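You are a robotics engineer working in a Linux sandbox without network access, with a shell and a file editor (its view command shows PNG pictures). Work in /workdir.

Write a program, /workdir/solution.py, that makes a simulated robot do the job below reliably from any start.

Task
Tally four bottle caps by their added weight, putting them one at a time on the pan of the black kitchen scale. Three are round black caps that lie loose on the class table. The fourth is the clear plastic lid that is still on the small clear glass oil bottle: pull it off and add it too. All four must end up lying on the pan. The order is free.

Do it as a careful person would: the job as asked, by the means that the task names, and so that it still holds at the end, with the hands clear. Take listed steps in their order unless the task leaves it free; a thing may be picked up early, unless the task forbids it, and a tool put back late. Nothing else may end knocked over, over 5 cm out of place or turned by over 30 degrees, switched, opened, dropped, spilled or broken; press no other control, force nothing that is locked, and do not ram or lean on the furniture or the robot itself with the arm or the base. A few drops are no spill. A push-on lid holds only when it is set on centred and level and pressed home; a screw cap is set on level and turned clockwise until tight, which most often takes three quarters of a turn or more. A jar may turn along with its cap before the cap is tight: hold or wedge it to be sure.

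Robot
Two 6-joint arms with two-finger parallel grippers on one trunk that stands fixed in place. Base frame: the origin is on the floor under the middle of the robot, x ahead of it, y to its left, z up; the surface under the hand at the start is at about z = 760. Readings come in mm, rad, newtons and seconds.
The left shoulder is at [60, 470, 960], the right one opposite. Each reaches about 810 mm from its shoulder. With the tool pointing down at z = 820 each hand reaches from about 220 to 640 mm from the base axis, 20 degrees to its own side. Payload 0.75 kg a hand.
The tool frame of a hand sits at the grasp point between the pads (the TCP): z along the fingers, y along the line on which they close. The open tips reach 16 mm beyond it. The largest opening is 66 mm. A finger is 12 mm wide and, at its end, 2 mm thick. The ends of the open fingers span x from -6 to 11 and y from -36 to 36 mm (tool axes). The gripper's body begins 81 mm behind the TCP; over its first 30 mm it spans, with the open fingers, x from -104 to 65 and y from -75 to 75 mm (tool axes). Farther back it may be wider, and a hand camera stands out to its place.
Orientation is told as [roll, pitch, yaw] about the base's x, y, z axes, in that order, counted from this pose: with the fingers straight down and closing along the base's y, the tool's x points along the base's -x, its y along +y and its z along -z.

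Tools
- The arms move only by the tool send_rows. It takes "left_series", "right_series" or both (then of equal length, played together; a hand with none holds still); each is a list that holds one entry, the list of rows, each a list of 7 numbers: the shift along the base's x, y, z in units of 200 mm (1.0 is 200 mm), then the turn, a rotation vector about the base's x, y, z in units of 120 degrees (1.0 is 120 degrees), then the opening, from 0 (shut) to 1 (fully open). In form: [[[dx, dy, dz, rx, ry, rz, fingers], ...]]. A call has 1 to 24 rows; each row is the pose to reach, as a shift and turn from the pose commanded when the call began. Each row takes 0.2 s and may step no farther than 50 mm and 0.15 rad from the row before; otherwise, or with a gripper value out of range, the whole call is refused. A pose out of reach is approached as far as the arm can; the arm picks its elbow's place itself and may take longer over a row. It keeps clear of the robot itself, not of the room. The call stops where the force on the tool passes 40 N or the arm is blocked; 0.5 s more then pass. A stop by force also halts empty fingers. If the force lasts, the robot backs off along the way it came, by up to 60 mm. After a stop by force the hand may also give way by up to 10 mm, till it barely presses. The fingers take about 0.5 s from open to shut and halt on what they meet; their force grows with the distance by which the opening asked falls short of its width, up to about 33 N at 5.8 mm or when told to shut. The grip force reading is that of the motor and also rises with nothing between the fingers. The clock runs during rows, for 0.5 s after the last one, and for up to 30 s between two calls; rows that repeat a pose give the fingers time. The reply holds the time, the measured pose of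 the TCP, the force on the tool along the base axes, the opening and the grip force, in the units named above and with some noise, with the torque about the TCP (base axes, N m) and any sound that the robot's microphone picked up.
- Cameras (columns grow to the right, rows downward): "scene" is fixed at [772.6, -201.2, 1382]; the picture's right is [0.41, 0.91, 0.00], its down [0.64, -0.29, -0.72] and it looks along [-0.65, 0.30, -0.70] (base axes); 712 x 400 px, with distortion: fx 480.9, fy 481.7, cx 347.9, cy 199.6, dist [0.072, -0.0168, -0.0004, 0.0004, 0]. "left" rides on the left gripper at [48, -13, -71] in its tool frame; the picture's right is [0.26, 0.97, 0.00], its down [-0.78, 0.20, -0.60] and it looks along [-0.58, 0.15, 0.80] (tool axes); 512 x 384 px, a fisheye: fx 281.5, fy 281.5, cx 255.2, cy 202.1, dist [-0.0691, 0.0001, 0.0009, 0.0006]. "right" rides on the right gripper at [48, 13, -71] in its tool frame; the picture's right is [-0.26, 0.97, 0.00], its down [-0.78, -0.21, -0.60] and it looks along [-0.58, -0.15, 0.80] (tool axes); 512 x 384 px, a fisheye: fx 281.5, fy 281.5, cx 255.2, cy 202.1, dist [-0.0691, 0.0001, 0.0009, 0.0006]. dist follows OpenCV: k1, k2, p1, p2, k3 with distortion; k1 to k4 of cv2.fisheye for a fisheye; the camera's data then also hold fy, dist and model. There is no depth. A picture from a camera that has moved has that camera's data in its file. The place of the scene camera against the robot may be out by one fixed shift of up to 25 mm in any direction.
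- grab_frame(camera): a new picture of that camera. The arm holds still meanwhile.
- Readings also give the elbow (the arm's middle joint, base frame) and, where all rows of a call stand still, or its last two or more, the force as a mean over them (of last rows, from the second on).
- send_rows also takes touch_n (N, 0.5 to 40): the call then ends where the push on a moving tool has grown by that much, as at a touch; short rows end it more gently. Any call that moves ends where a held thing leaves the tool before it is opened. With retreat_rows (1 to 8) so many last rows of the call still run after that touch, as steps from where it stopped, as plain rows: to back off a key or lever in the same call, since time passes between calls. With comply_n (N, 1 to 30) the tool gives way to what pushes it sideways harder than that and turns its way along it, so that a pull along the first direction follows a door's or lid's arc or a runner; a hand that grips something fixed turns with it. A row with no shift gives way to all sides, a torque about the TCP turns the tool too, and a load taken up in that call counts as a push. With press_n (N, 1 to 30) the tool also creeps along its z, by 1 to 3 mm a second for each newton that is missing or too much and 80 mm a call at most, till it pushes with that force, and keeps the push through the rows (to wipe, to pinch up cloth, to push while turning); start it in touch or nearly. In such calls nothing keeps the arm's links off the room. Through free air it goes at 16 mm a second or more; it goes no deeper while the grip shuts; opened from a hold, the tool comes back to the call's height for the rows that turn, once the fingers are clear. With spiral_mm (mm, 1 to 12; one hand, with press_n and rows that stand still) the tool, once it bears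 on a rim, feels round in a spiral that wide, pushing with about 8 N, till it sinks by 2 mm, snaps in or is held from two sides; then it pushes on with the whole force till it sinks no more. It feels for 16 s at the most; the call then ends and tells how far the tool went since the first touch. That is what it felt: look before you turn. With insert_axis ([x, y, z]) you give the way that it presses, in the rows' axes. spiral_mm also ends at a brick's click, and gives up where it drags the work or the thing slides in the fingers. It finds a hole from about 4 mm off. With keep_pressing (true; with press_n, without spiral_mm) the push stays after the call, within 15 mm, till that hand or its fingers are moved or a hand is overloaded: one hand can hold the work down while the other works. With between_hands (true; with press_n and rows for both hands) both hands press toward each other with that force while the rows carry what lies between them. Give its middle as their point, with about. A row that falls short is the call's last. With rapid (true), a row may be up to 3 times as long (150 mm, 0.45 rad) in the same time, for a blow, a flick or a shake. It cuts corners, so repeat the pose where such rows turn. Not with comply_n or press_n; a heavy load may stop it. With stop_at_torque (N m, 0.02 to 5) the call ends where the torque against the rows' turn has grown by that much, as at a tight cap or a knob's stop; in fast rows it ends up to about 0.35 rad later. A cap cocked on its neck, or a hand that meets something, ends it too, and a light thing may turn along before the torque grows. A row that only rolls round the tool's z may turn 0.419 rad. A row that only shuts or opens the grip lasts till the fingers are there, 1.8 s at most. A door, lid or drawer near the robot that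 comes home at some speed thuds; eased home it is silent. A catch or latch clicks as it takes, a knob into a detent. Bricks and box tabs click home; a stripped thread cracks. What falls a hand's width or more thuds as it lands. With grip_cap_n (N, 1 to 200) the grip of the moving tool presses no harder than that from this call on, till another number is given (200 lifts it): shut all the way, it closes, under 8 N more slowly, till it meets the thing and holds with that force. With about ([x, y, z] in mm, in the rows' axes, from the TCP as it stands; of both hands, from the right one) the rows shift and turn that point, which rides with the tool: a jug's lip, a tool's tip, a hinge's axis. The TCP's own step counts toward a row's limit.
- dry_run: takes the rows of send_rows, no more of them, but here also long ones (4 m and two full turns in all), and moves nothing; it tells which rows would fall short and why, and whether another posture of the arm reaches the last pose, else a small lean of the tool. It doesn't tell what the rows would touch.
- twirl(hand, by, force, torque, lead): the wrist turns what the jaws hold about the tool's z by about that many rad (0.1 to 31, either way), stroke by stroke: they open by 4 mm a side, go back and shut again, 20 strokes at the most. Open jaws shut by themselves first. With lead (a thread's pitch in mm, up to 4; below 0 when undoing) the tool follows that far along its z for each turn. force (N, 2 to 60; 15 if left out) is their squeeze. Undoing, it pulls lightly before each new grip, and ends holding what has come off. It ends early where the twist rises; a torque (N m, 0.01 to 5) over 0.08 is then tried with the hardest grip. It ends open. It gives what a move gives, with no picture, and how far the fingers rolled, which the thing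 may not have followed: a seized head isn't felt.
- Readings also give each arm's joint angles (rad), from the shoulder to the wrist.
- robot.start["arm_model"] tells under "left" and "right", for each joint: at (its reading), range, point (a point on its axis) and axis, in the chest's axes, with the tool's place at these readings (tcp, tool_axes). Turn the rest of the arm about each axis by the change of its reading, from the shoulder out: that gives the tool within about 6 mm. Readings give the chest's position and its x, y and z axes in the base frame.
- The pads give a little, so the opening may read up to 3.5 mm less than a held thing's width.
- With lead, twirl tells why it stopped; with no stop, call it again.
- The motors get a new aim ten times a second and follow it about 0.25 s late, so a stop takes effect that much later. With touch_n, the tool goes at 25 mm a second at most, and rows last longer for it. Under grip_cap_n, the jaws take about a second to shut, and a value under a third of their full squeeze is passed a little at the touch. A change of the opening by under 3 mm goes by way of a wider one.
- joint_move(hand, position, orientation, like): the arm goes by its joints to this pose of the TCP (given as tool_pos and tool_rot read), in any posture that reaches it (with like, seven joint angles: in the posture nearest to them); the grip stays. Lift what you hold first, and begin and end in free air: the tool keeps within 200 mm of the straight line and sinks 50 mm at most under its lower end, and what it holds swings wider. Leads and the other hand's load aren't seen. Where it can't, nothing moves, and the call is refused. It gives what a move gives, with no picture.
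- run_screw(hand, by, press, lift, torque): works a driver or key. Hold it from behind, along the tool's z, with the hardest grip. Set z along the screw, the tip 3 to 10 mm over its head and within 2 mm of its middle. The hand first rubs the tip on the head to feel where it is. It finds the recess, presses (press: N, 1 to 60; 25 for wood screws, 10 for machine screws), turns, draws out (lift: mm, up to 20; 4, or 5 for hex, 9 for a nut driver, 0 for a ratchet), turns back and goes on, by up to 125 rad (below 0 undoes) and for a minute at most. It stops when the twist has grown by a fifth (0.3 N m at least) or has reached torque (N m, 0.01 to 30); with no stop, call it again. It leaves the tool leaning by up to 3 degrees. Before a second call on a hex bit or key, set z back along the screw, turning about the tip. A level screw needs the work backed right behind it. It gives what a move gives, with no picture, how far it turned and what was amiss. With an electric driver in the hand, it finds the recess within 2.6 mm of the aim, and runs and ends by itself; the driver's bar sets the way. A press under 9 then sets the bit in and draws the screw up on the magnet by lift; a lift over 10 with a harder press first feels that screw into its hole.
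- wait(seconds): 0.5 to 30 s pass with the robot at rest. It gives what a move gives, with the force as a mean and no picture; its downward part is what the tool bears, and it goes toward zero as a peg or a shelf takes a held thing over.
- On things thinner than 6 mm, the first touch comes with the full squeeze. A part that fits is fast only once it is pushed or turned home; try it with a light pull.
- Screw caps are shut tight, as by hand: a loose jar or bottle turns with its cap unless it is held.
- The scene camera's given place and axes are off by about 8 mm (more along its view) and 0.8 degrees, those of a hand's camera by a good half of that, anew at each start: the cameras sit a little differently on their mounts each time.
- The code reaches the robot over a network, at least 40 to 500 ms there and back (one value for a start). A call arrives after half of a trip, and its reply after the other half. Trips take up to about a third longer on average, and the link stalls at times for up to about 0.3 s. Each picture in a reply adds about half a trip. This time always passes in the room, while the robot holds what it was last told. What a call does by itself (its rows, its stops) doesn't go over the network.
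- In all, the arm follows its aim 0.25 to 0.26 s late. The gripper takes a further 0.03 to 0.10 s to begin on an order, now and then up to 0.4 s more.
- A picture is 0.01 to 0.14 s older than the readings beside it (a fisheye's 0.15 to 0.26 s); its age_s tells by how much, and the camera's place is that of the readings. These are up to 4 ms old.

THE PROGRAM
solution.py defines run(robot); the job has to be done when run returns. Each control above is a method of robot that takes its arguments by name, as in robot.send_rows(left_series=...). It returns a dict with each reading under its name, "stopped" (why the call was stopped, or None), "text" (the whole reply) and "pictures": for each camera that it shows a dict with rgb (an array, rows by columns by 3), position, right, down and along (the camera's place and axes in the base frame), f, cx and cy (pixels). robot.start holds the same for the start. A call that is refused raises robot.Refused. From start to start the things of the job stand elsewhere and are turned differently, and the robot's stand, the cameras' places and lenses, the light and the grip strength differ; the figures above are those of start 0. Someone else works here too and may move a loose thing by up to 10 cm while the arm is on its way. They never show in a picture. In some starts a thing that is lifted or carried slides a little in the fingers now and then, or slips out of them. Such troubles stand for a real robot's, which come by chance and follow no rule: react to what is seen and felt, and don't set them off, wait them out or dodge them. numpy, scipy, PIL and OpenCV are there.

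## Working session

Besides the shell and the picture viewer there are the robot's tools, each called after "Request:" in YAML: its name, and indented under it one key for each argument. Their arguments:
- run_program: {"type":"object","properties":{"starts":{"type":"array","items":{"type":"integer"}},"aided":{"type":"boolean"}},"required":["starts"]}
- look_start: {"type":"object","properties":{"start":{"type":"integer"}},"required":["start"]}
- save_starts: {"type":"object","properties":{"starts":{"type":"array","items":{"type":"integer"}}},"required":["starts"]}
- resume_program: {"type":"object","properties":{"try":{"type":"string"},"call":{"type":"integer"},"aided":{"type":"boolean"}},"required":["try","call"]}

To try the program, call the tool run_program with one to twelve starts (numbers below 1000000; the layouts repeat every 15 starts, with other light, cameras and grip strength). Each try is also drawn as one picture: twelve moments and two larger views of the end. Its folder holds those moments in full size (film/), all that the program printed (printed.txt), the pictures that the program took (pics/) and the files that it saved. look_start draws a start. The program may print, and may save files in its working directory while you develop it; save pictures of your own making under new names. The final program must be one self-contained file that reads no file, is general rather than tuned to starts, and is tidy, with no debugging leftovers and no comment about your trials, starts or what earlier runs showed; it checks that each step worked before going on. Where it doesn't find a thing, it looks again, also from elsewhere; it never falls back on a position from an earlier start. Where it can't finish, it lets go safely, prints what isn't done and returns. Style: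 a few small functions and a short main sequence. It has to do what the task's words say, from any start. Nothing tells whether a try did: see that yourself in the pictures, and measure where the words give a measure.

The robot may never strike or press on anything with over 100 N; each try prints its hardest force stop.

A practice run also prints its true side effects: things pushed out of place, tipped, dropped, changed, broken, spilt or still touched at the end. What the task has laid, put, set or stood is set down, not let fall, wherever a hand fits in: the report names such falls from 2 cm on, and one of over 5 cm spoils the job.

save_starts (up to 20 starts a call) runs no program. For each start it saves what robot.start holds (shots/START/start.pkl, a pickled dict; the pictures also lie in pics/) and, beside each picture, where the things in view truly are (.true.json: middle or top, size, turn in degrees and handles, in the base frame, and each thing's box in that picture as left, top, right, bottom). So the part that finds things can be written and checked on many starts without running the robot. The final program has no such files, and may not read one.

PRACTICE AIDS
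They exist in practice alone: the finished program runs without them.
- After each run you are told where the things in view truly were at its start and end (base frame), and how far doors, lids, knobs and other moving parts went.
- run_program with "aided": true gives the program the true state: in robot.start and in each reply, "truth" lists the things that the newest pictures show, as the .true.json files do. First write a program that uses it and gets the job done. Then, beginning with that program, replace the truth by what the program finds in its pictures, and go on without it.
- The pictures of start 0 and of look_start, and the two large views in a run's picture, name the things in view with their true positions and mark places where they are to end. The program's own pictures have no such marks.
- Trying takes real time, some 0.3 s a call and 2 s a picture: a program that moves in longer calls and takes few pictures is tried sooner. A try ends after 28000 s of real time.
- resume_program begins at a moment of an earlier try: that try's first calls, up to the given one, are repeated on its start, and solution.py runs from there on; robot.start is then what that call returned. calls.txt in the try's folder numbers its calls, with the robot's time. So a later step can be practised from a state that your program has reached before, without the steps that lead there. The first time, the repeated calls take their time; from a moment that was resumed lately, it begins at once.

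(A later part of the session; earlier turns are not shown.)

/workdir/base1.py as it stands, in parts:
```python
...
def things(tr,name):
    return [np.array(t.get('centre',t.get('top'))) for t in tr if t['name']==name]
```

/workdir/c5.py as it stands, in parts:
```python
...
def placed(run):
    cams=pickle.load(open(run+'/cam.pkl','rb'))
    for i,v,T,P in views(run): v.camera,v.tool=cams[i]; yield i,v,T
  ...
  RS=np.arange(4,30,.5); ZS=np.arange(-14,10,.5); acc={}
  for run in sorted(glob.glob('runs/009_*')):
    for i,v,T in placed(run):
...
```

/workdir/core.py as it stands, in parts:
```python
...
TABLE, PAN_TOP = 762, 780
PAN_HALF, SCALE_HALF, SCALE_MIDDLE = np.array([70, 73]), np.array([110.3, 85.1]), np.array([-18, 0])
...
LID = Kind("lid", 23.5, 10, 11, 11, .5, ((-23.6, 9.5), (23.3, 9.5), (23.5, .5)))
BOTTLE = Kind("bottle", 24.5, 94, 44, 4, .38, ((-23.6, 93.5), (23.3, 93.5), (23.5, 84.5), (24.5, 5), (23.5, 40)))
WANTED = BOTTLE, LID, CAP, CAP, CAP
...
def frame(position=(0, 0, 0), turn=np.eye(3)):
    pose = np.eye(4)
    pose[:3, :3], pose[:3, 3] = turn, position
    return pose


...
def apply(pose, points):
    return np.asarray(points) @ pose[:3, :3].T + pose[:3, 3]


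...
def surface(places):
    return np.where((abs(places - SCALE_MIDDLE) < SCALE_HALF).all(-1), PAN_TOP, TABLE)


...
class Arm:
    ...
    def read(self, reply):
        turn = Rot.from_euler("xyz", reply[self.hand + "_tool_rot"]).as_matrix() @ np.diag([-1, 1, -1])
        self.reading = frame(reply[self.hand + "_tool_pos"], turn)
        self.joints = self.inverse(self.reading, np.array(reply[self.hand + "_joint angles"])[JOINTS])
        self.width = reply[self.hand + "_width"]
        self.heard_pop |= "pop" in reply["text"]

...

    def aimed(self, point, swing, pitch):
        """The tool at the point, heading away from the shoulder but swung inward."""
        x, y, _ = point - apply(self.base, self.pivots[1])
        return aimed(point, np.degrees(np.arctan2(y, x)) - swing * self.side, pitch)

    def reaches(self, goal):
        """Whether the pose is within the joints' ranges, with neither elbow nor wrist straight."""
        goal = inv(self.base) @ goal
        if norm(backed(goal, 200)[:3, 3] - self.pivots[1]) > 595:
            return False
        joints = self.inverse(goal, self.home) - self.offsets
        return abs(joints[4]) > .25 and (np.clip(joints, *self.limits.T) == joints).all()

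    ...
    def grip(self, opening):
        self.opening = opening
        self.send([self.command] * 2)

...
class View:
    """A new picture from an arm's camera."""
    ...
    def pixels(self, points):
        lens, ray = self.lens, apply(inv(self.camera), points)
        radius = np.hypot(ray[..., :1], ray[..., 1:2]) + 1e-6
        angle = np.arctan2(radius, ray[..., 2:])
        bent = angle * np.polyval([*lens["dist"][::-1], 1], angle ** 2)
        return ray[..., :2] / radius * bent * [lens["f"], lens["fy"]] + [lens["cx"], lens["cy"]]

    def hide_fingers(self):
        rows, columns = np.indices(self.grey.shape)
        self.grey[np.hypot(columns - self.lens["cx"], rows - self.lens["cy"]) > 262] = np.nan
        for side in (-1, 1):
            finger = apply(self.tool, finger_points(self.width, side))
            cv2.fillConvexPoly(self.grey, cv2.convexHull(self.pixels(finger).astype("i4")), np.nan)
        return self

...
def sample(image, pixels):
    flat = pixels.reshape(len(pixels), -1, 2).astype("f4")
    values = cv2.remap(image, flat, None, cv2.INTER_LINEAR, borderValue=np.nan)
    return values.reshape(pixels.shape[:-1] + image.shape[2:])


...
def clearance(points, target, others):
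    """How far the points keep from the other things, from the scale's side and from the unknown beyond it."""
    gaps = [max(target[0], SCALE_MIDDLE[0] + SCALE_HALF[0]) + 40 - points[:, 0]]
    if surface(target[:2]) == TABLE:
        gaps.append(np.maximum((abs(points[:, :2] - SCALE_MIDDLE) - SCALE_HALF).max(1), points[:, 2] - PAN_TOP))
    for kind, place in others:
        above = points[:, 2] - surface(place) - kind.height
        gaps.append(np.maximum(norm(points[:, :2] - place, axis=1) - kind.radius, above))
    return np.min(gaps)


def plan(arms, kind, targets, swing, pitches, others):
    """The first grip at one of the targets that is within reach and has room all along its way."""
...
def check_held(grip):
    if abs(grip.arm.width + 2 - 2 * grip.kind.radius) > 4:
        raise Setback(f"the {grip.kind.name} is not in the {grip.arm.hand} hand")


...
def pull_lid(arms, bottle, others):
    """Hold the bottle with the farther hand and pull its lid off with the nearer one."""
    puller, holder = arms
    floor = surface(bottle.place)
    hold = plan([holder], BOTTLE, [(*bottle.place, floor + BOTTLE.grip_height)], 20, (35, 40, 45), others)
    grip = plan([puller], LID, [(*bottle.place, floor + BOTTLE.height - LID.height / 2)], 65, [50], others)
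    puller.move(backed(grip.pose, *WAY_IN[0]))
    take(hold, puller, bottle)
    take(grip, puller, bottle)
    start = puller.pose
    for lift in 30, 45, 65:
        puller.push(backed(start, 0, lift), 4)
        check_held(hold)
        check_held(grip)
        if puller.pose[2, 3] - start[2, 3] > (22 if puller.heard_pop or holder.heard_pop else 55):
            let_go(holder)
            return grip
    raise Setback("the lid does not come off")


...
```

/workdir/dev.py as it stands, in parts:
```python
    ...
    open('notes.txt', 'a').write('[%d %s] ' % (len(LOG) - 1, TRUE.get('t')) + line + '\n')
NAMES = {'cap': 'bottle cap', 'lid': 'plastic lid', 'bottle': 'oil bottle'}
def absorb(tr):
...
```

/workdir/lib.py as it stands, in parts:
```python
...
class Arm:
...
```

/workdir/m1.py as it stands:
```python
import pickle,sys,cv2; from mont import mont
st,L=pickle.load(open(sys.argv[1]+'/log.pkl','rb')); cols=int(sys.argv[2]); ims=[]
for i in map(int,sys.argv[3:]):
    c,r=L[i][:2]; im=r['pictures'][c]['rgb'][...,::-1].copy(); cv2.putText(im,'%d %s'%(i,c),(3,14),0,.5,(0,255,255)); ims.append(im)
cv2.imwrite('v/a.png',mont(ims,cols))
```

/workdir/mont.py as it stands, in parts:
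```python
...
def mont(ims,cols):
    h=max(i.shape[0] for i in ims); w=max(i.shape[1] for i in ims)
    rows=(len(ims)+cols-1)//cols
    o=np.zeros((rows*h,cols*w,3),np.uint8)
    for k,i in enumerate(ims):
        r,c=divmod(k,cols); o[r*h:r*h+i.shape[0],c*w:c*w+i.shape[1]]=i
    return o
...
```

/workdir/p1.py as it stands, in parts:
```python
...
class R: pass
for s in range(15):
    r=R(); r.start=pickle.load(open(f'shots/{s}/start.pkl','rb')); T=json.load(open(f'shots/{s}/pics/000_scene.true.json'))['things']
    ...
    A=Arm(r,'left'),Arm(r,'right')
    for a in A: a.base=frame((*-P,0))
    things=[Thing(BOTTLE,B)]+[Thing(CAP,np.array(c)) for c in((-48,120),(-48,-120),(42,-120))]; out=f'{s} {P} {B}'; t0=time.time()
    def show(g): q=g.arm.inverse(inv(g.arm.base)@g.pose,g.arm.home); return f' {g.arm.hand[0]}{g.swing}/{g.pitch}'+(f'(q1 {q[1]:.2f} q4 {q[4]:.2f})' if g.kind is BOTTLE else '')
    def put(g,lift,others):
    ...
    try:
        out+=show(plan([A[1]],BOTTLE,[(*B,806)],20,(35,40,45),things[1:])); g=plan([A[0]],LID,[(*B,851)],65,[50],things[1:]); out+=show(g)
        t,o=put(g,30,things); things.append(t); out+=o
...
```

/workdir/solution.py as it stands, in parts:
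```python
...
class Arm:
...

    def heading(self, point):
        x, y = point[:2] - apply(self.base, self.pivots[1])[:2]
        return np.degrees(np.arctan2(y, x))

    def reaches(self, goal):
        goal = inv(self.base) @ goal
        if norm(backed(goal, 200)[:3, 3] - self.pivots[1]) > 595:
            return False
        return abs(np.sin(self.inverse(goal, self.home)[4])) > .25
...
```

```bash
cd /workdir && cat > p3.py <<'E'
from c5 import *
ims=[]
for run in sorted(glob.glob('runs/009_*'))[:3]:
    for i,v,T in placed(run):
        if i==11:
            c=T['oil bottle'][0]; to=v.camera[:2,3]-c[:2]; to/=norm(to); side=np.array([-to[1],to[0],0])
            X=np.r_[c[:2],0]+np.arange(-40,40,.2)[None,:,None]*side+np.arange(870,750,-.2)[:,None,None]*[0,0,1]
            im=cv2.remap(v.lens['rgb'][...,::-1],v.pixels(X).astype('f4'),None,cv2.INTER_CUBIC)
            for z in range(760,870,10): cv2.putText(im,str(z),(0,int((870-z)*5)+4),0,.4,(0,0,255)); im[(870-z)*5-1:(870-z)*5+1,[77,78,322,323]]=(0,0,255)
            ims.append(im)
cv2.imwrite('v/a.png',mont(ims,3))
E
python p3.py; python - <<'E'
import pickle
st,L=pickle.load(open('/workdir/runs/009_start29/log.pkl','rb'))
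print([t['top'] for t in st['truth'] if t['name']=='kitchen scale pan'])
for i in (11,13,14,19): print(L[i][2]['right_joint angles'],L[i][2]['right_tool_pos'],L[i][2]['right_force'])
E
```

```text
[[448.0, 30.0, 780.0]]
[0.808, 0.958, 0.0, 1.061, 1.14, 0.452, -1.389] [483.2, 88.3, 843.4] [0.8, 0.6, -0.3]
[0.845, 1.229, 0.0, 0.606, 0.833, 0.531, -1.025] [495.7, 133.7, 815.5] [-13.6, -12.0, 6.0]
[0.845, 1.23, 0.0, 0.6, 0.822, 0.536, -1.018] [495.6, 133.6, 815.6] [-20.9, -19.4, 6.8]
[0.848, 1.232, 0.0, 0.604, 0.845, 0.531, -1.033] [493.9, 135.5, 815.3] [7.2, 8.3, 2.5]
```

View /workdir/v/a.png

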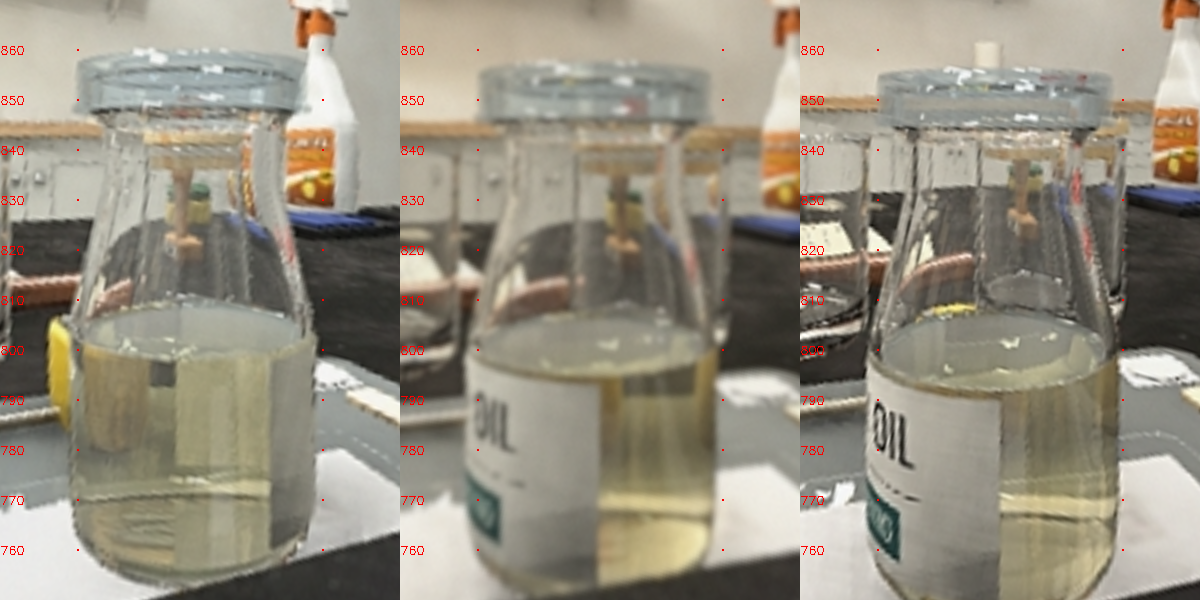

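```bash
cd /workdir && cat > ed.py <<'E'
def ed(*pairs, f='core.py'):
    s=open(f).read()
    for a,b in zip(pairs[::2],pairs[1::2]):
        assert s.count(a)==1,(s.count(a),a)
        s=s.replace(a,b)
    open(f,'w').write(s)
E
python - <<'E'
from ed import ed
ed('''    """How far the points keep from the other things, from the scale's side and from the unknown beyond it."""
    gaps = [max(target[0], SCALE_MIDDLE[0] + SCALE_HALF[0]) + 40 - points[:, 0]]
    if surface(target[:2]) == TABLE:
        gaps.append(np.maximum((abs(points[:, :2] - SCALE_MIDDLE) - SCALE_HALF).max(1), points[:, 2] - PAN_TOP))
''','''    """How far the points keep from the other things, the scale's side and whatever stands behind the scale."""
    beside = abs(points[:, :2] - SCALE_MIDDLE) - SCALE_HALF
    gaps = [np.maximum(PAN_HALF[0] + 55 - points[:, 0], beside[:, 1])]
    if surface(target[:2]) == TABLE:
        gaps.append(np.maximum(beside.max(1), points[:, 2] - PAN_TOP))
''',
'abs(joints[4]) > .25','abs(joints[4]) > .2',
'24.5, 94, 44, 4, .38','24.5, 94, 44, 6, .38',
'if abs(grip.arm.width + 2 - 2 * grip.kind.radius) > 4:','if not .8 < grip.arm.width / (2 * grip.kind.radius) < 1.07:',
'''    hold = plan([holder], BOTTLE, [(*bottle.place, floor + BOTTLE.grip_height)], 20, (35, 40, 45), others)
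''','''    targets = [(*bottle.place, floor + BOTTLE.grip_height + higher) for higher in (0, 4, 8, 12)]
    hold = plan([holder], BOTTLE, targets, 20, (35, 30, 25, 45), others)
''')
ed("plan([A[1]],BOTTLE,[(*B,806)],20,(35,40,45),things[1:])","plan([A[1]],BOTTLE,[(*B,z) for z in(806,810,814,818)],20,(35,30,25,45),things[1:])",
"f'(q1 {q[1]:.2f}","f'(z{apply(g.pose,(2,0,6))[2]:.0f} q1 {q[1]:.2f}",
"for s in range(15):","for s,o in [(0,0),(7,0),(8,0),(9,0),(3,0),(3,.015),(3,-.015),(3,-.03),(3,-.045),(3,-.06)]:",
"a.base=frame((*-P,0))","a.base=frame((*-P,0)); a.offsets[1]=o",f='p1.py')
E
python p1.py; cat core.py dev.py > solution.py
```

```text
0 [398. -20.] [ 42. 125.] r20/35(z806 q1 0.96 q4 0.38) l65/50>[ 35 -35] l5/50 | l0/70>[-35  35] l0/70 | r0/70>[-35 -35] r0/70 | r0/70>[35 35] r0/70 0.1s
7 [398. -70.] [ 65. 125.] r-25/35(z806 q1 0.90 q4 0.47) l65/50>[-35  35] l20/50 | l0/70>[35 35] l-20/70 | r0/70>[-35 -35] r0/70 | r0/70>[ 35 -35] r0/70 0.1s
8 [448. -20.] [ 45. 128.] r20/35(z806 q1 1.09 q4 0.44) l65/50>[ 35 -35] l20/50 | l0/70>[-35  35] l0/70 | r0/70>[-35 -35] r0/70 | r0/70>[35 35] r0/70 0.2s
9 [398.  30.] [ 42. 125.] r20/35(z806 q1 1.13 q4 0.46) l65/50>[ 35 -35] l20/50 | l0/70>[-35  35] l0/70 | r0/70>[-35 -35] r0/70 | r0/70>[35 35] r0/70 0.2s
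3 [448.  30.] [ 42. 125.] r10/30(z806 q1 1.21 q4 0.28) l65/50>[-35  35] l20/50 | l0/70>[35 35] l-60/70 | r0/70>[-35 -35] r0/70 | r0/70>[ 35 -35] r0/70 0.2s
3 [448.  30.] [ 42. 125.] r10/30(z806 q1 1.21 q4 0.28) l65/50>[-35  35] l20/50 | l0/70>[-35 -35] l0/70 | r0/70>[ 35 -35] r0/70 | r0/70>[  0 -18] r-30/70 0.2s
3 [448.  30.] [ 42. 125.] r10/30(z810 q1 1.20 q4 0.28) l65/50>[-35  35] l20/50 | l0/70>[35 35] l-60/70 | r0/70>[-35 -35] r0/70 | r0/70>[ 35 -35] r0/70 0.2s
3 [448.  30.] [ 42. 125.] r10/25(z814 q1 1.18 q4 0.21) l65/50>[-35  35] l20/50 | l0/70>[35 35] l-60/70 | r0/70>[-35 -35] r0/70 | r0/70>[ 35 -35] r0/70 0.2s
3 [448.  30.] [ 42. 125.] r10/25(z818 q1 1.17 q4 0.22) l65/50>[-35  35] l20/50 | l0/70>[35 35] l-20/70 | r0/70>[-35 -35] r0/70 | r0/70>[ 35 -35] r0/70 0.2s
3 [448.  30.] [ 42. 125.] there is no room or reach to handle the bottle 0.2s
```

```bash
cd /workdir && python - <<'E'
from ed import ed
ed('PAN_HALF[0] + 55','PAN_HALF[0] + 65',
'''    def aimed(self, point, swing, pitch):
        """The tool at the point, heading away from the shoulder but swung inward."""
        x, y, _ = point - apply(self.base, self.pivots[1])
        return aimed(point, np.degrees(np.arctan2(y, x)) - swing * self.side, pitch)
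''','''    def heading(self, point):
        x, y, _ = point - apply(self.base, self.pivots[1])
        return np.degrees(np.arctan2(y, x))

    def aimed(self, point, swing, pitch):
        """The tool at the point, heading away from the shoulder but swung inward."""
        return aimed(point, self.heading(point) - swing * self.side, pitch)
''',
'''    grip = plan([puller], LID, [(*bottle.place, floor + BOTTLE.height - LID.height / 2)], 65, [50], others)
''','''    lid = (*bottle.place, floor + BOTTLE.height - LID.height / 2)
    opposite = 180 - abs(puller.heading(lid) - holder.heading(lid)) - hold.swing
    grip = plan([puller], LID, [lid], opposite, [50], others)
''')
ed("out+=show(plan([A[1]],BOTTLE","out+=show(h:=plan([A[1]],BOTTLE","],65,[50]","],round(180-abs(A[0].heading((*B,0))-A[1].heading((*B,0)))-h.swing),[50]",",(3,.015),(3,-.015),(3,-.03),(3,-.045),(3,-.06)","",f='p1.py')
E
python p1.py; cat core.py dev.py > solution.py
```

```text
0 [398. -20.] [ 42. 125.] r20/35(z806 q1 0.96 q4 0.38) l60/50>[ 35 -35] l15/50 | l0/70>[-35  35] l0/70 | r0/70>[-35 -35] r0/70 | r0/70>[35 35] r0/70 0.2s
7 [398. -70.] [ 65. 125.] r20/35(z806 q1 0.88 q4 0.37) l62/50>[-35  35] l52/50 | l0/70>[35 35] l-20/70 | r0/70>[-35 -35] r0/70 | r0/70>[ 35 -35] r0/70 0.1s
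8 [448. -20.] [ 45. 128.] r20/35(z806 q1 1.09 q4 0.44) l67/50>[ 35 -35] l22/50 | l0/70>[-35  35] l0/70 | r0/70>[-35 -35] r0/70 | r0/70>[35 35] r0/70 0.2s
9 [398.  30.] [ 42. 125.] r20/35(z806 q1 1.13 q4 0.46) l62/50>[ 35 -35] l17/50 | l0/70>[-35  35] l0/70 | r0/70>[-35 -35] r0/70 | r0/70>[35 35] r0/70 0.2s
3 [448.  30.] [ 42. 125.] r10/30(z806 q1 1.21 q4 0.28) l78/50>[-35  35] l18/50 | l0/70>[35 35] l-60/70 | r0/70>[-35 -35] r0/70 | r0/70>[ 35 -35] r0/70 0.2s
```

Request:
run_program:
  starts: [0,3]
  aided: true

```text
start 0: the program ran to its end; ended at 967 s after 396 calls; force stops 0; side effects: none; picture: runs/010_start0/film.png
truly, at the start (base frame, mm): bottle cap middle [350.0, 100.0, 770.0], turned -90.0 degrees; kitchen scale pan top [398.0, -20.0, 780.0], turned -90.0 degrees; bottle cap middle [350.0, -140.0, 770.0], turned -90.0 degrees; bottle cap middle [440.0, -140.0, 770.0], turned -90.0 degrees; oil bottle middle [440.0, 105.0, 807.0], turned -90.0 degrees; plastic lid middle [440.0, 105.0, 851.0], turned -90.0 degrees; kitchen scale tare button middle [294.0, -75.0, 781.0], slid to -0.0 (shut 0.0, open 2.0); candle wick middle [395.0, 258.0, 833.0], turned -90.0 degrees; probe cap middle [303.0, 171.0, 765.0], turned -89.0 degrees; kitchen scale middle [380.0, -20.0, 771.0], turned -90.0 degrees; wicked jar middle [395.0, 258.0, 800.0], turned -90.0 degrees; spatula middle [378.0, -187.0, 765.0], turned -1.0 degrees; thermometer middle [377.0, 172.0, 774.0], turned -89.0 degrees; laminated menu middle [382.0, -10.0, 761.0], turned -91.0 degrees; work mat middle [400.0, -15.0, 760.0], turned -90.0 degrees; wooden lid middle [510.0, 260.0, 839.0], turned -90.0 degrees
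truly, at the end (base frame, mm): bottle cap middle [350.0, 100.0, 770.0], turned -90.0 degrees; kitchen scale pan top [398.0, -20.0, 780.0], turned -90.0 degrees; bottle cap middle [350.0, -140.0, 770.0], turned -90.0 degrees; bottle cap middle [440.0, -140.0, 770.0], turned -90.0 degrees; oil bottle middle [439.0, 103.0, 807.0], turned -90.0 degrees; candle wick middle [395.0, 258.0, 833.0], turned -90.0 degrees; wicked jar middle [395.0, 258.0, 800.0], turned -90.0 degrees; probe cap middle [303.0, 170.0, 764.0], turned -89.0 degrees; candle snuffer middle [305.0, 400.0, 776.0], turned -90.0 degrees; probe cap middle [305.0, -408.0, 765.0], turned -92.0 degrees; spatula middle [378.0, -187.0, 765.0], turned -1.0 degrees; arc lighter middle [379.0, 324.0, 767.0], turned -87.0 degrees; kitchen scale tare button middle [294.0, -75.0, 781.0], slid to -0.0 (shut 0.0, open 2.0); unit button middle [436.0, 184.0, 787.0], slid to -0.0 (shut 0.0, open 1.0); power button middle [437.0, 161.0, 787.0], slid to -0.0 (shut 0.0, open 1.0); wooden lid middle [510.0, 260.0, 839.0], turned -90.0 degrees
truly, parts that move: kitchen scale tare button slides from 0 (shut) to 2 (open) mm: -0 at the start, -0 to -0 on the way, -0 at the end; power button slides from 0 (shut) to 1 (open) mm: -0 at the start, -0 to -0 on the way, -0 at the end; unit button slides from 0 (shut) to 1 (open) mm: -0 at the start, -0 to -0 on the way, -0 at the end; dial turns from 0 (shut) to 355 (open) degrees: 0 at the start, 0 to 0 on the way, 0 at the end; melter heat switch turns from 0 (shut) to 14 (open) degrees: -0 at the start, -0 to -0 on the way, -0 at the end
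Setback: not all things are in sight.
Setback: not all things are in sight.
Setback: not all things are in sight.
Setback: not all things are in sight.
Setback: not all things are in sight.
Setback: not all things are in sight.
Setback: not all things are in sight.
Setback: not all things are in sight.
Setback: not all things are in sight.
Setback: not all things are in sight.
Setback: not all things are in sight.
Setback: not all things are in sight.
Setback: not all things are in sight.
Setback: not all things are in sight.
Not done: 3 cap(s) and 0 lid not seen on the pan.

start 3: the program ran to its end; ended at 1005 s after 394 calls; force stops 0; side effects: none; picture: runs/010_start3/film.png
truly, at the start (base frame, mm): bottle cap middle [400.0, 150.0, 770.0], turned -90.0 degrees; kitchen scale pan top [448.0, 30.0, 780.0], turned -90.0 degrees; bottle cap middle [400.0, -90.0, 770.0], turned -90.0 degrees; bottle cap middle [490.0, -90.0, 770.0], turned -90.0 degrees; oil bottle middle [490.0, 155.0, 807.0], turned -90.0 degrees; kitchen scale tare button middle [344.0, -25.0, 781.0], slid to -0.0 (shut 0.0, open 2.0); spatula middle [428.0, -137.0, 765.0], turned -1.0 degrees; kitchen scale middle [430.0, 30.0, 771.0], turned -90.0 degrees; laminated menu middle [432.0, 40.0, 761.0], turned -91.0 degrees; work mat middle [450.0, 35.0, 760.0], turned -90.0 degrees; wick tube middle [564.0, -111.0, 767.0], turned 2.0 degrees; plastic lid middle [490.0, 155.0, 851.0], turned -90.0 degrees; wooden lid middle [568.0, -283.0, 839.0], turned -90.0 degrees; screw lid middle [647.0, -95.0, 840.0], turned -95.0 degrees; melter lid middle [650.0, 36.0, 938.0], turned 174.0 degrees; probe cap middle [355.0, -358.0, 765.0], turned -92.0 degrees
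truly, at the end (base frame, mm): bottle cap middle [400.0, 150.0, 770.0], turned -90.0 degrees; kitchen scale pan top [448.0, 30.0, 780.0], turned -90.0 degrees; bottle cap middle [400.0, -90.0, 770.0], turned -90.0 degrees; bottle cap middle [490.0, -90.0, 770.0], turned -90.0 degrees; oil bottle middle [491.0, 153.0, 807.0], turned -91.0 degrees; probe cap middle [353.0, 220.0, 765.0], turned -89.0 degrees; candle wick middle [445.0, 308.0, 833.0], turned -90.0 degrees; probe cap middle [355.0, -358.0, 765.0], turned -92.0 degrees; wicked jar middle [445.0, 308.0, 800.0], turned -90.0 degrees; unit button middle [486.0, 234.0, 787.0], slid to -0.0 (shut 0.0, open 1.0); power button middle [487.0, 211.0, 787.0], slid to -0.0 (shut 0.0, open 1.0); thermometer middle [427.0, 222.0, 774.0], turned -89.0 degrees; arc lighter middle [429.0, 374.0, 767.0], turned -87.0 degrees; spatula middle [428.0, -137.0, 765.0], turned -1.0 degrees; plastic lid middle [416.0, 60.0, 785.0], turned -42.0 degrees; kitchen scale tare button middle [344.0, -25.0, 781.0], slid to -0.0 (shut 0.0, open 2.0)
truly, parts that move: kitchen scale tare button slides from 0 (shut) to 2 (open) mm: -0 at the start, -0 to -0 on the way, -0 at the end; lighter button slides from 0 (shut) to 1 (open) mm: -0 at the start, -0 to -0 on the way, -0 at the end; power button slides from 0 (shut) to 1 (open) mm: -0 at the start, -0 to -0 on the way, -0 at the end; unit button slides from 0 (shut) to 1 (open) mm: -0 at the start, -0 to -0 on the way, -0 at the end; dial turns from 0 (shut) to 355 (open) degrees: 0 at the start, 0 to 0 on the way, 0 at the end; melter heat switch turns from 0 (shut) to 14 (open) degrees: -0 at the start, -0 to -0 on the way, -0 at the end
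Setback: not all things are in sight.
Setback: not all things are in sight.
Setback: not all things are in sight.
Setback: not all things are in sight.
Setback: not all things are in sight.
Setback: not all things are in sight.
Setback: not all things are in sight.
Setback: not all things are in sight.
Setback: not all things are in sight.
Setback: not all things are in sight.
Setback: not all things are in sight.
Setback: not all things are in sight.
Setback: not all things are in sight.
Setback: not all things are in sight.
Not done: 3 cap(s) and 0 lid not seen on the pan.
```

```bash
cd /workdir && head -48 runs/010_start0/notes.txt | cut -c1-330; echo; grep -v "fit.*True" runs/010_start3/notes.txt | head -26 | cut -c1-330
```

```text
[2 11.9] mount [-3.5  1.2 -3.4] 0.72
[2 11.9]    fit left True 92 1.98 [  0.2   0.1   0.1  -2.3  -0.5  -0.4  -0.   -0.1   0.  -22.7  -2.6  -0.2   0.6]
[2 11.9] find True 380.0 -18.0 0.0 0.69
[3 15.3]    fit left True 75 0.11 [ 0.   0.   0.  -0.   0.   0.1  0.  -0.  -0.  -0.5 -0.3 -0.  -0.1]
[4 18.5]    fit left True 90 1.28 [-0.   0.  -0.1  0.3 -0.4  0.  -0.3 -0.1  0.   0.7  1.6 -0.1  0. ]
[7 28.7] mount [ 3.4  3.8 -4.9] 0.85
[7 28.7]    fit right True 96 0.56 [ 0.1  0.1  0.  -1.3 -0.7 -0.3 -0.  -0.1 -0.  -7.2  1.2 -0.1  1.3]
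[7 28.7] find True 396.0 -26.0 0.0 0.73
[8 31.7]    fit right True 78 0.34 [-0.   0.   0.   0.  -0.2 -0.5 -0.  -0.  -0.  -0.9 -1.6 -0.  -0.6]
[9 34.9]    fit right True 94 0.55 [-0.   0.   0.   0.3 -0.3 -0.3  0.  -0.1 -0.   0.5 -2.8  0.  -0.4]
[9 38.0] SURVEY 4  bottle [ 40. 124.] 0.52 e[-2. -1.] (next bottle 0.33 [158. 198.]) | (next lid 0.37 [ 60. 202.]) | cap [-50. 118.] 0.76 e[-2. -2.] cap [ -50. -122.] 0.65 e[-2. -2.] cap [  40. -120.] 0.62 e[-2.  0.] (next cap 0.35 [-116. -168.]) |
[10 47.8]    fit left False 18 24.76 [ 0.2  0.6 -0.2 -1.9 -0.5  1.7  0.4  0.4 -0.  -7.9  0.9 -0.  -1. ]
[10 47.8] find False -6.62 7.17 6.0 0.42
[11 51.8]    fit left True 78 0.6 [-0.   0.  -0.   0.2  0.2  0.  -0.  -0.   0.   0.7 -0.   0.4 -0. ]
[12 61.0]    fit right False 29 91.81 [-0.2 -0.5  0.6  1.8 -2.9 -0.3  1.3  0.3  0.   1.9 -0.   0.   0.4]
[12 61.0] find False -15.75 -2.89 0.0 0.46
[13 64.9]    fit right True 94 1.16 [-0.   0.  -0.1  0.2  0.3 -0.5 -0.1 -0.1 -0.   1.2 -1.   0.4 -0.4]
[13 69.3] SURVEY 6  bottle [ 40. 124.] 0.58 e[-2. -1.] (next bottle 0.33 [158. 198.]) | (next lid 0.37 [ 60. 202.]) | cap [-50. 118.] 0.76 e[-2. -2.] cap [  40. -120.] 0.72 e[-2.  0.] cap [ -50. -122.] 0.65 e[-2. -2.] (next cap 0.35 [-116. -168.]) |
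[13 69.3] plan right bottle [ 40. 124. 806.] 20 35 room 16.84
[13 69.3] plan left lid [ 40. 124. 851.] 60.79 50 room 36.65
[14 83.1]    fit left True 69 0.16 [ 0.  -0.1  0.1  0.  -0.1  0.1 -0.  -0.  -0.  -0.1 -0.5  0.  -0.1]
[14 83.1]  sight bottle 0.5 [2. 3.] e [0. 2.]
[15 85.6]    fit left True 63 0.26 [ 0.  -0.   0.  -0.  -0.   0.1 -0.  -0.  -0.  -0.2 -0.4 -0.  -0.1]
[15 85.6]  sight bottle 0.5 [2.5 2.5] e [0.5 1.5]
[16 87.7]    fit left True 58 0.1 [ 0.  -0.   0.   0.  -0.   0.  -0.   0.  -0.  -0.1 -0.2  0.  -0.1]
[16 87.7]  sight bottle 0.5 [2.5 2. ] e [0.5 1. ]
[16 94.6] took bottle 46.7 [ 1.   0.5 -1.4]
[17 96.1]  sight bottle 0.47 [3. 2.] e [0. 1.]
[18 98.6]  sight bottle 0.61 [2.5 2. ] e [-0.5  2. ]
[19 100.6]  sight bottle 0.61 [3. 2.] e [0. 2.]
[19 105.2] took lid 45.6 [ 1.9 -0.9 -1.4]
[19 108.1]   !! left None ['heard: pop'] 45.6 [2.2, -0.8, -1.5]
[19 119.9] pulled 30 28.06 45.6
[19 119.9] plan left lid [ 35. -35. 793.] 15.79 50 room 8.25
[20 143.6]    fit left True 78 0.37 [ 0.  -0.   0.  -0.1  0.1  0.  -0.1 -0.  -0.   0.1  0.   0.  -0.1]
[21 146.8]    fit left True 91 0.09 [-0.   0.  -0.  -0.  -0.1 -0.  -0.   0.   0.   0.  -0.1  0.  -0. ]
[22 152.9]    fit right True 82 0.17 [ 0.   0.   0.  -0.1 -0.1 -0.  -0.  -0.   0.  -0.2  0.2  0.1  0. ]
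[23 156.2]    fit right True 77 0.03 [ 0. -0.  0.  0. -0.  0.  0. -0.  0. -0.  0. -0. -0.]
[23 159.2] SURVEY 4  (next bottle 0.32 [154. 196.]) | lid [ 30. -38.] 0.73 e[-2. -1.] (next lid 0.39 [ 42. 122.]) | cap [-50. 118.] 0.80 e[-2. -2.] cap [ -50. -122.] 0.67 e[-2. -2.] cap [  40. -120.] 0.62 e[-2.  0.] (next cap 0.35 [-116. -168.]) |
[24 169.2]    fit left False 26 38.28 [ 0.   0.2 -0.3 -1.8 -0.7 -0.1  0.   0.2 -0.  -1.2  1.  -0.5 -0.1]
[24 169.2] find False -14.02 5.85 0.0 0.4
[25 173.2]    fit left True 79 0.45 [-0.   0.   0.   0.  -0.   0.2  0.   0.  -0.   0.1  0.1  0.4 -0. ]
[26 182.4]    fit right False 25 87.17 [-0.3 -0.5  0.7  0.6 -2.9  0.5  0.6  0.1  0.  -1.4  4.5 -0.1  1. ]
[26 182.4] find False -14.59 -3.82 0.0 0.44
[27 186.5]    fit right True 92 0.29 [-0.   0.  -0.  -0.   0.1  0.  -0.   0.   0.  -0.  -0.3  0.3  0. ]
[27 191.0] SURVEY 6  (next bottle 0.32 [ 38. 120.]) | lid [ 30. -38.] 0.76 e[-2. -1.] (next lid 0.42 [ 42. 122.]) | cap [-50. 118.] 0.80 e[-2. -2.] cap [  40. -120.] 0.73 e[-2.  0.] cap [ -50. -122.] 0.67 e[-2. -2.] (next cap 0.35 [-116. -168.]) |
[27 191.0] SETBACK not all things are in sight
[28 199.7]    fit left True 75 0.46 [ 0.   0.  -0.   0.2  0.1 -0.  -0.   0.  -0.  -0.1  0.2 -0.1 -0.1]

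[2 12.7] mount [-0.5  0.1 -2.2] 0.75
[2 12.7] find True 452.0 30.0 6.0 0.92
[7 30.4] mount [-5.8  0.5  0.3] 0.86
[7 30.4] find True 436.0 22.0 0.0 0.57
[9 41.2] SURVEY 4  bottle [ 40. 122.] 0.53 e[-2. -3.] (next bottle 0.32 [154. 196.]) | (next lid 0.35 [ 60. 202.]) | cap [-50. 118.] 0.78 e[-2. -2.] cap [ -50. -122.] 0.66 e[-2. -2.] cap [  40. -122.] 0.65 e[-2. -2.] (next cap 0.39 [-116. -166.]) |
[10 50.6]    fit left False 30 22.15 [-0.3  0.   0.4 -0.6 -2.1  1.2 -0.4  0.6 -0.  -6.  -2.5  0.2 -1.4]
[10 50.6]    fit left False 24 14.92 [  0.    0.3  -0.   -1.4  -0.5   1.3   0.4   0.4  -0.  -23.5  -7.6   0.1   1.1]
[10 50.6] find False -18.37 7.73 0.0 0.51
[12 64.1]    fit right False 28 61.06 [-0.  -0.4  0.8  1.  -3.   0.1  0.9  0.4  0.   2.2 -3.1  0.6 -0. ]
[12 64.1]    fit right False 31 10.84 [-0.2 -0.3  0.   1.2  0.7 -0.9  0.1 -0.5 -0.  11.9  4.7  0.2 -1.8]
[12 64.1] find False -17.27 -6.73 0.0 0.51
[13 72.9] SURVEY 6  bottle [ 40. 124.] 0.53 e[-2. -1.] (next bottle 0.32 [154. 196.]) | (next lid 0.37 [ 176. -130.]) | cap [-50. 118.] 0.78 e[-2. -2.] cap [  40. -122.] 0.73 e[-2. -2.] cap [ -50. -122.] 0.66 e[-2. -2.] (next cap 0.39 [-116. -166.]) |
[13 72.9] plan right bottle [ 40. 124. 806.] 10 30 room 8.44
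[13 72.9] plan left lid [ 40. 124. 851.] 77.6 50 room 27.58
[14 86.4]  sight bottle 0.51 [3. 1.] e [1. 0.]
[15 89.1]  sight bottle 0.49 [3.5 1.5] e [1.5 0.5]
[16 91.4]  sight bottle 0.48 [3.  1.5] e [1.  0.5]
[16 95.7] took bottle 47.5 [-0.2  1.3  1.4]
[17 97.3]    fit left False 37 51.54 [-0.   0.1 -0.  -2.1  0.3 -0.3  0.  -0.   0.  -0.2  0.5 -0.1  0. ]
[17 97.3]  sight bottle 0.48 [3.5 2.5] e [1.5 1.5]
[18 100.0]    fit left False 39 0.21 [ 0.  -0.   0.   0.   0.   0.1 -0.   0.  -0.  -0.  -0.3 -0.  -0. ]
[18 100.0]  sight bottle 0.55 [3.  1.5] e [1.  0.5]
[19 102.3]  sight bottle 0.5 [3.5 3.5] e [1.5 2.5]
[19 107.1] took lid 45.3 [ 1.  -0.7  0.9]
[19 110.1]   !! left None ['heard: pop'] 45.3 [15.4, -6.5, -1.2]
[19 123.0] pulled 30 23.91 45.3
```

```bash
cd /workdir && python m1.py runs/010_start0 3 20 21 22 23 24 25 26 27 19
```

```text
(no output)
```

View /workdir/v/a.png

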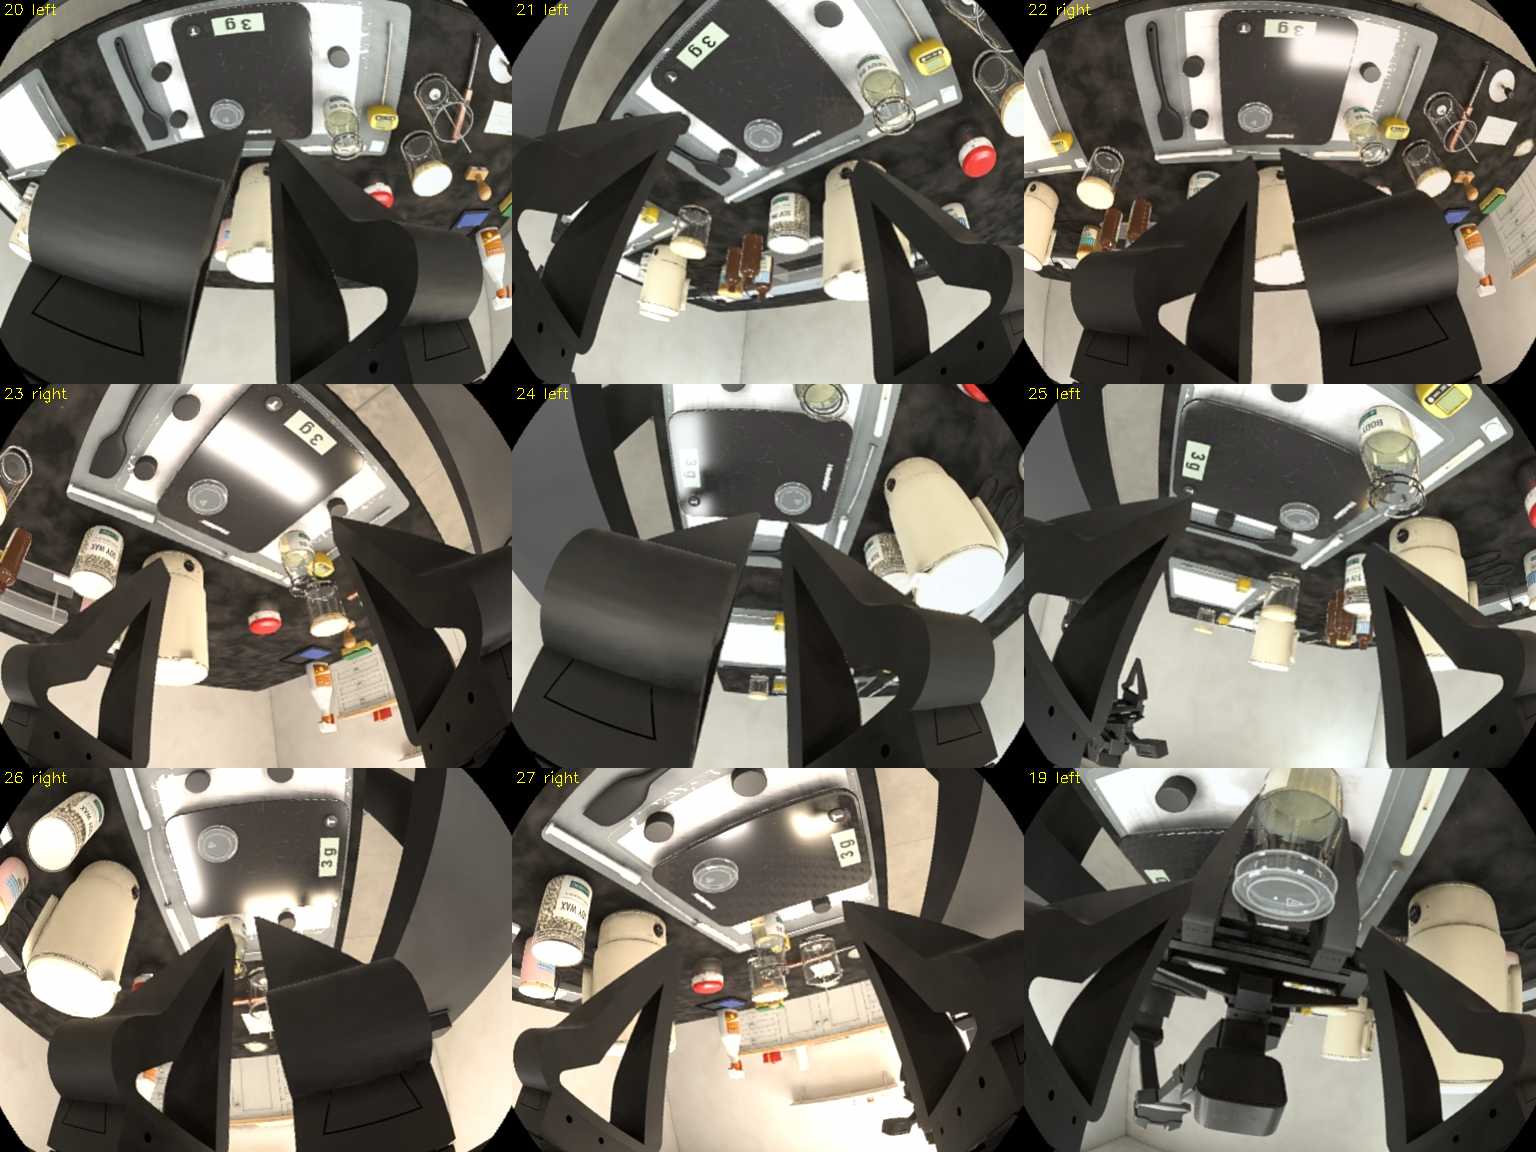

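```bash
cd /workdir && cat > rp.py <<'E'
import pickle,sys,time,glob,core; from core import *; from mont import mont
np.set_printoptions(precision=2,suppress=True,linewidth=190)
class Fake:
    def grab_frame(s,camera): return s.r
def placed(run,only=None):
    st,L=pickle.load(open(f'{run}/log.pkl','rb')); cams=pickle.load(open(run+'/cam.pkl','rb')); R=Fake(); R.start=st; A={h:Arm(R,h) for h in('left','right')}
    if isinstance(cams,list): cams=dict(enumerate(cams))
    P=next((t['top'] for t in st.get('truth',[]) if t['name']=='kitchen scale pan'),None)
    for i,(c,r,s,k) in enumerate(L):
        if i not in cams or (only and i not in only): continue
        a=A[c]; R.r=r; a.read(s); a.__dict__.update(k); T={}
        for t in r.get('truth',[]):
            if t['name']=='kitchen scale pan': P=t['top']
        for t in r.get('truth',[]):
            if 'centre' in t: T.setdefault(t['name'],[]).append(np.array(t['centre'])-[P[0],P[1],0])
        v=View(a); v.camera,v.tool=cams[i]; yield i,v,T
def draw(v,*pts,s=1):
    im=v.lens['rgb'][...,::-1].copy(); im[np.isnan(v.grey),2]=160; im=cv2.resize(im,None,fx=s,fy=s,interpolation=cv2.INTER_CUBIC)
    for X,col in zip(pts,[(0,255,0),(0,0,255),(255,0,0)]):
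        for u in v.pixels(X).reshape(-1,2): cv2.circle(im,tuple(np.round((u+.5)*s-.5).astype(int).tolist()),1,col,-1)
    return im
E
cat > q1.py <<'E'
from rp import *
ims=[draw(v.hide_fingers()) for i,v,T in placed('runs/010_start0',(20,21,24))]
RS=np.arange(10,30,.5); acc={}
for run in sorted(glob.glob('runs/009_*'))+sorted(glob.glob('runs/010_*')):
    for i,v,T in placed(run,(1,2,6,7,26,35) if '009' in run else (3,4,8,9,11,20,21,22,23,25)):
        if 'oil bottle' not in T: continue
        n='lidded' if i<15 else 'open'; c=T['oil bottle'][0][:2]
        if n=='open' and T.get('plastic lid',[[0,0,0]])[0][2]>800: continue
        v.hide_fingers(); gy,gx=np.gradient(np.log(v.grey)); d=gx+1j*gy; f=np.nan_to_num(d*d*(1/(abs(d)**2+1e-4))); F=cv2.GaussianBlur(np.dstack([f.real,f.imag]).astype('f4'),(0,0),.9)
        ZS=np.arange(100,-5,-.5); to=np.exp(1j*np.angle((v.camera[:2,3]-c)@[1,1j])); z=c@[1,1j]+to*np.r_[RS,-RS][:,None]*np.exp(1j*np.linspace(-1.6,1.6,31))
        u=v.pixels(np.stack(np.broadcast_arrays(z.real,z.imag,762+ZS[:,None,None]),-1)); t=(u[...,2:,:]-u[...,:-2,:])@[1,1j]; e=np.nan_to_num(sample(F,u[...,1:-1,:]))@[1,1j]
        acc.setdefault(n,[]).append((abs(e)/(1+(np.angle(-e*t.conj()/t)/.5)**4)).mean(-1))
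for n,a in acc.items():
    m=np.mean(a,0); im=cv2.resize(cv2.applyColorMap((np.clip(m*1.6,0,1)*255).astype('u1'),cv2.COLORMAP_JET),(512,384),interpolation=0); cv2.putText(im,n,(3,14),0,.5,(255,255,255)); ims.append(im)
    pk=np.argwhere((m==cv2.dilate(m,np.ones((7,7))))&(m>.27)); print(n,len(a),sorted([(round(float(m[i,j]),2),float(np.r_[RS,-RS][j]),float(ZS[i])) for i,j in pk],reverse=True)[:14])
cv2.imwrite('v/a.png',mont(ims,3))
E
python q1.py
```

```text
lidded 50 [(0.62, 22.5, 1.0), (0.58, -23.5, 93.5), (0.51, -18.5, 94.0), (0.46, 24.0, 40.5), (0.38, 24.0, 19.5), (0.37, 22.0, 91.0), (0.32, 23.5, 86.0), (0.3, 18.0, 80.5)]
open 28 [(0.62, 23.5, 2.5), (0.49, 24.0, 40.0), (0.39, -20.0, 92.5), (0.38, 24.5, 20.0), (0.32, -14.5, 81.0), (0.3, -21.0, 79.0), (0.29, 20.0, 83.0), (0.28, -13.0, 75.0), (0.27, -16.5, 23.5)]
```

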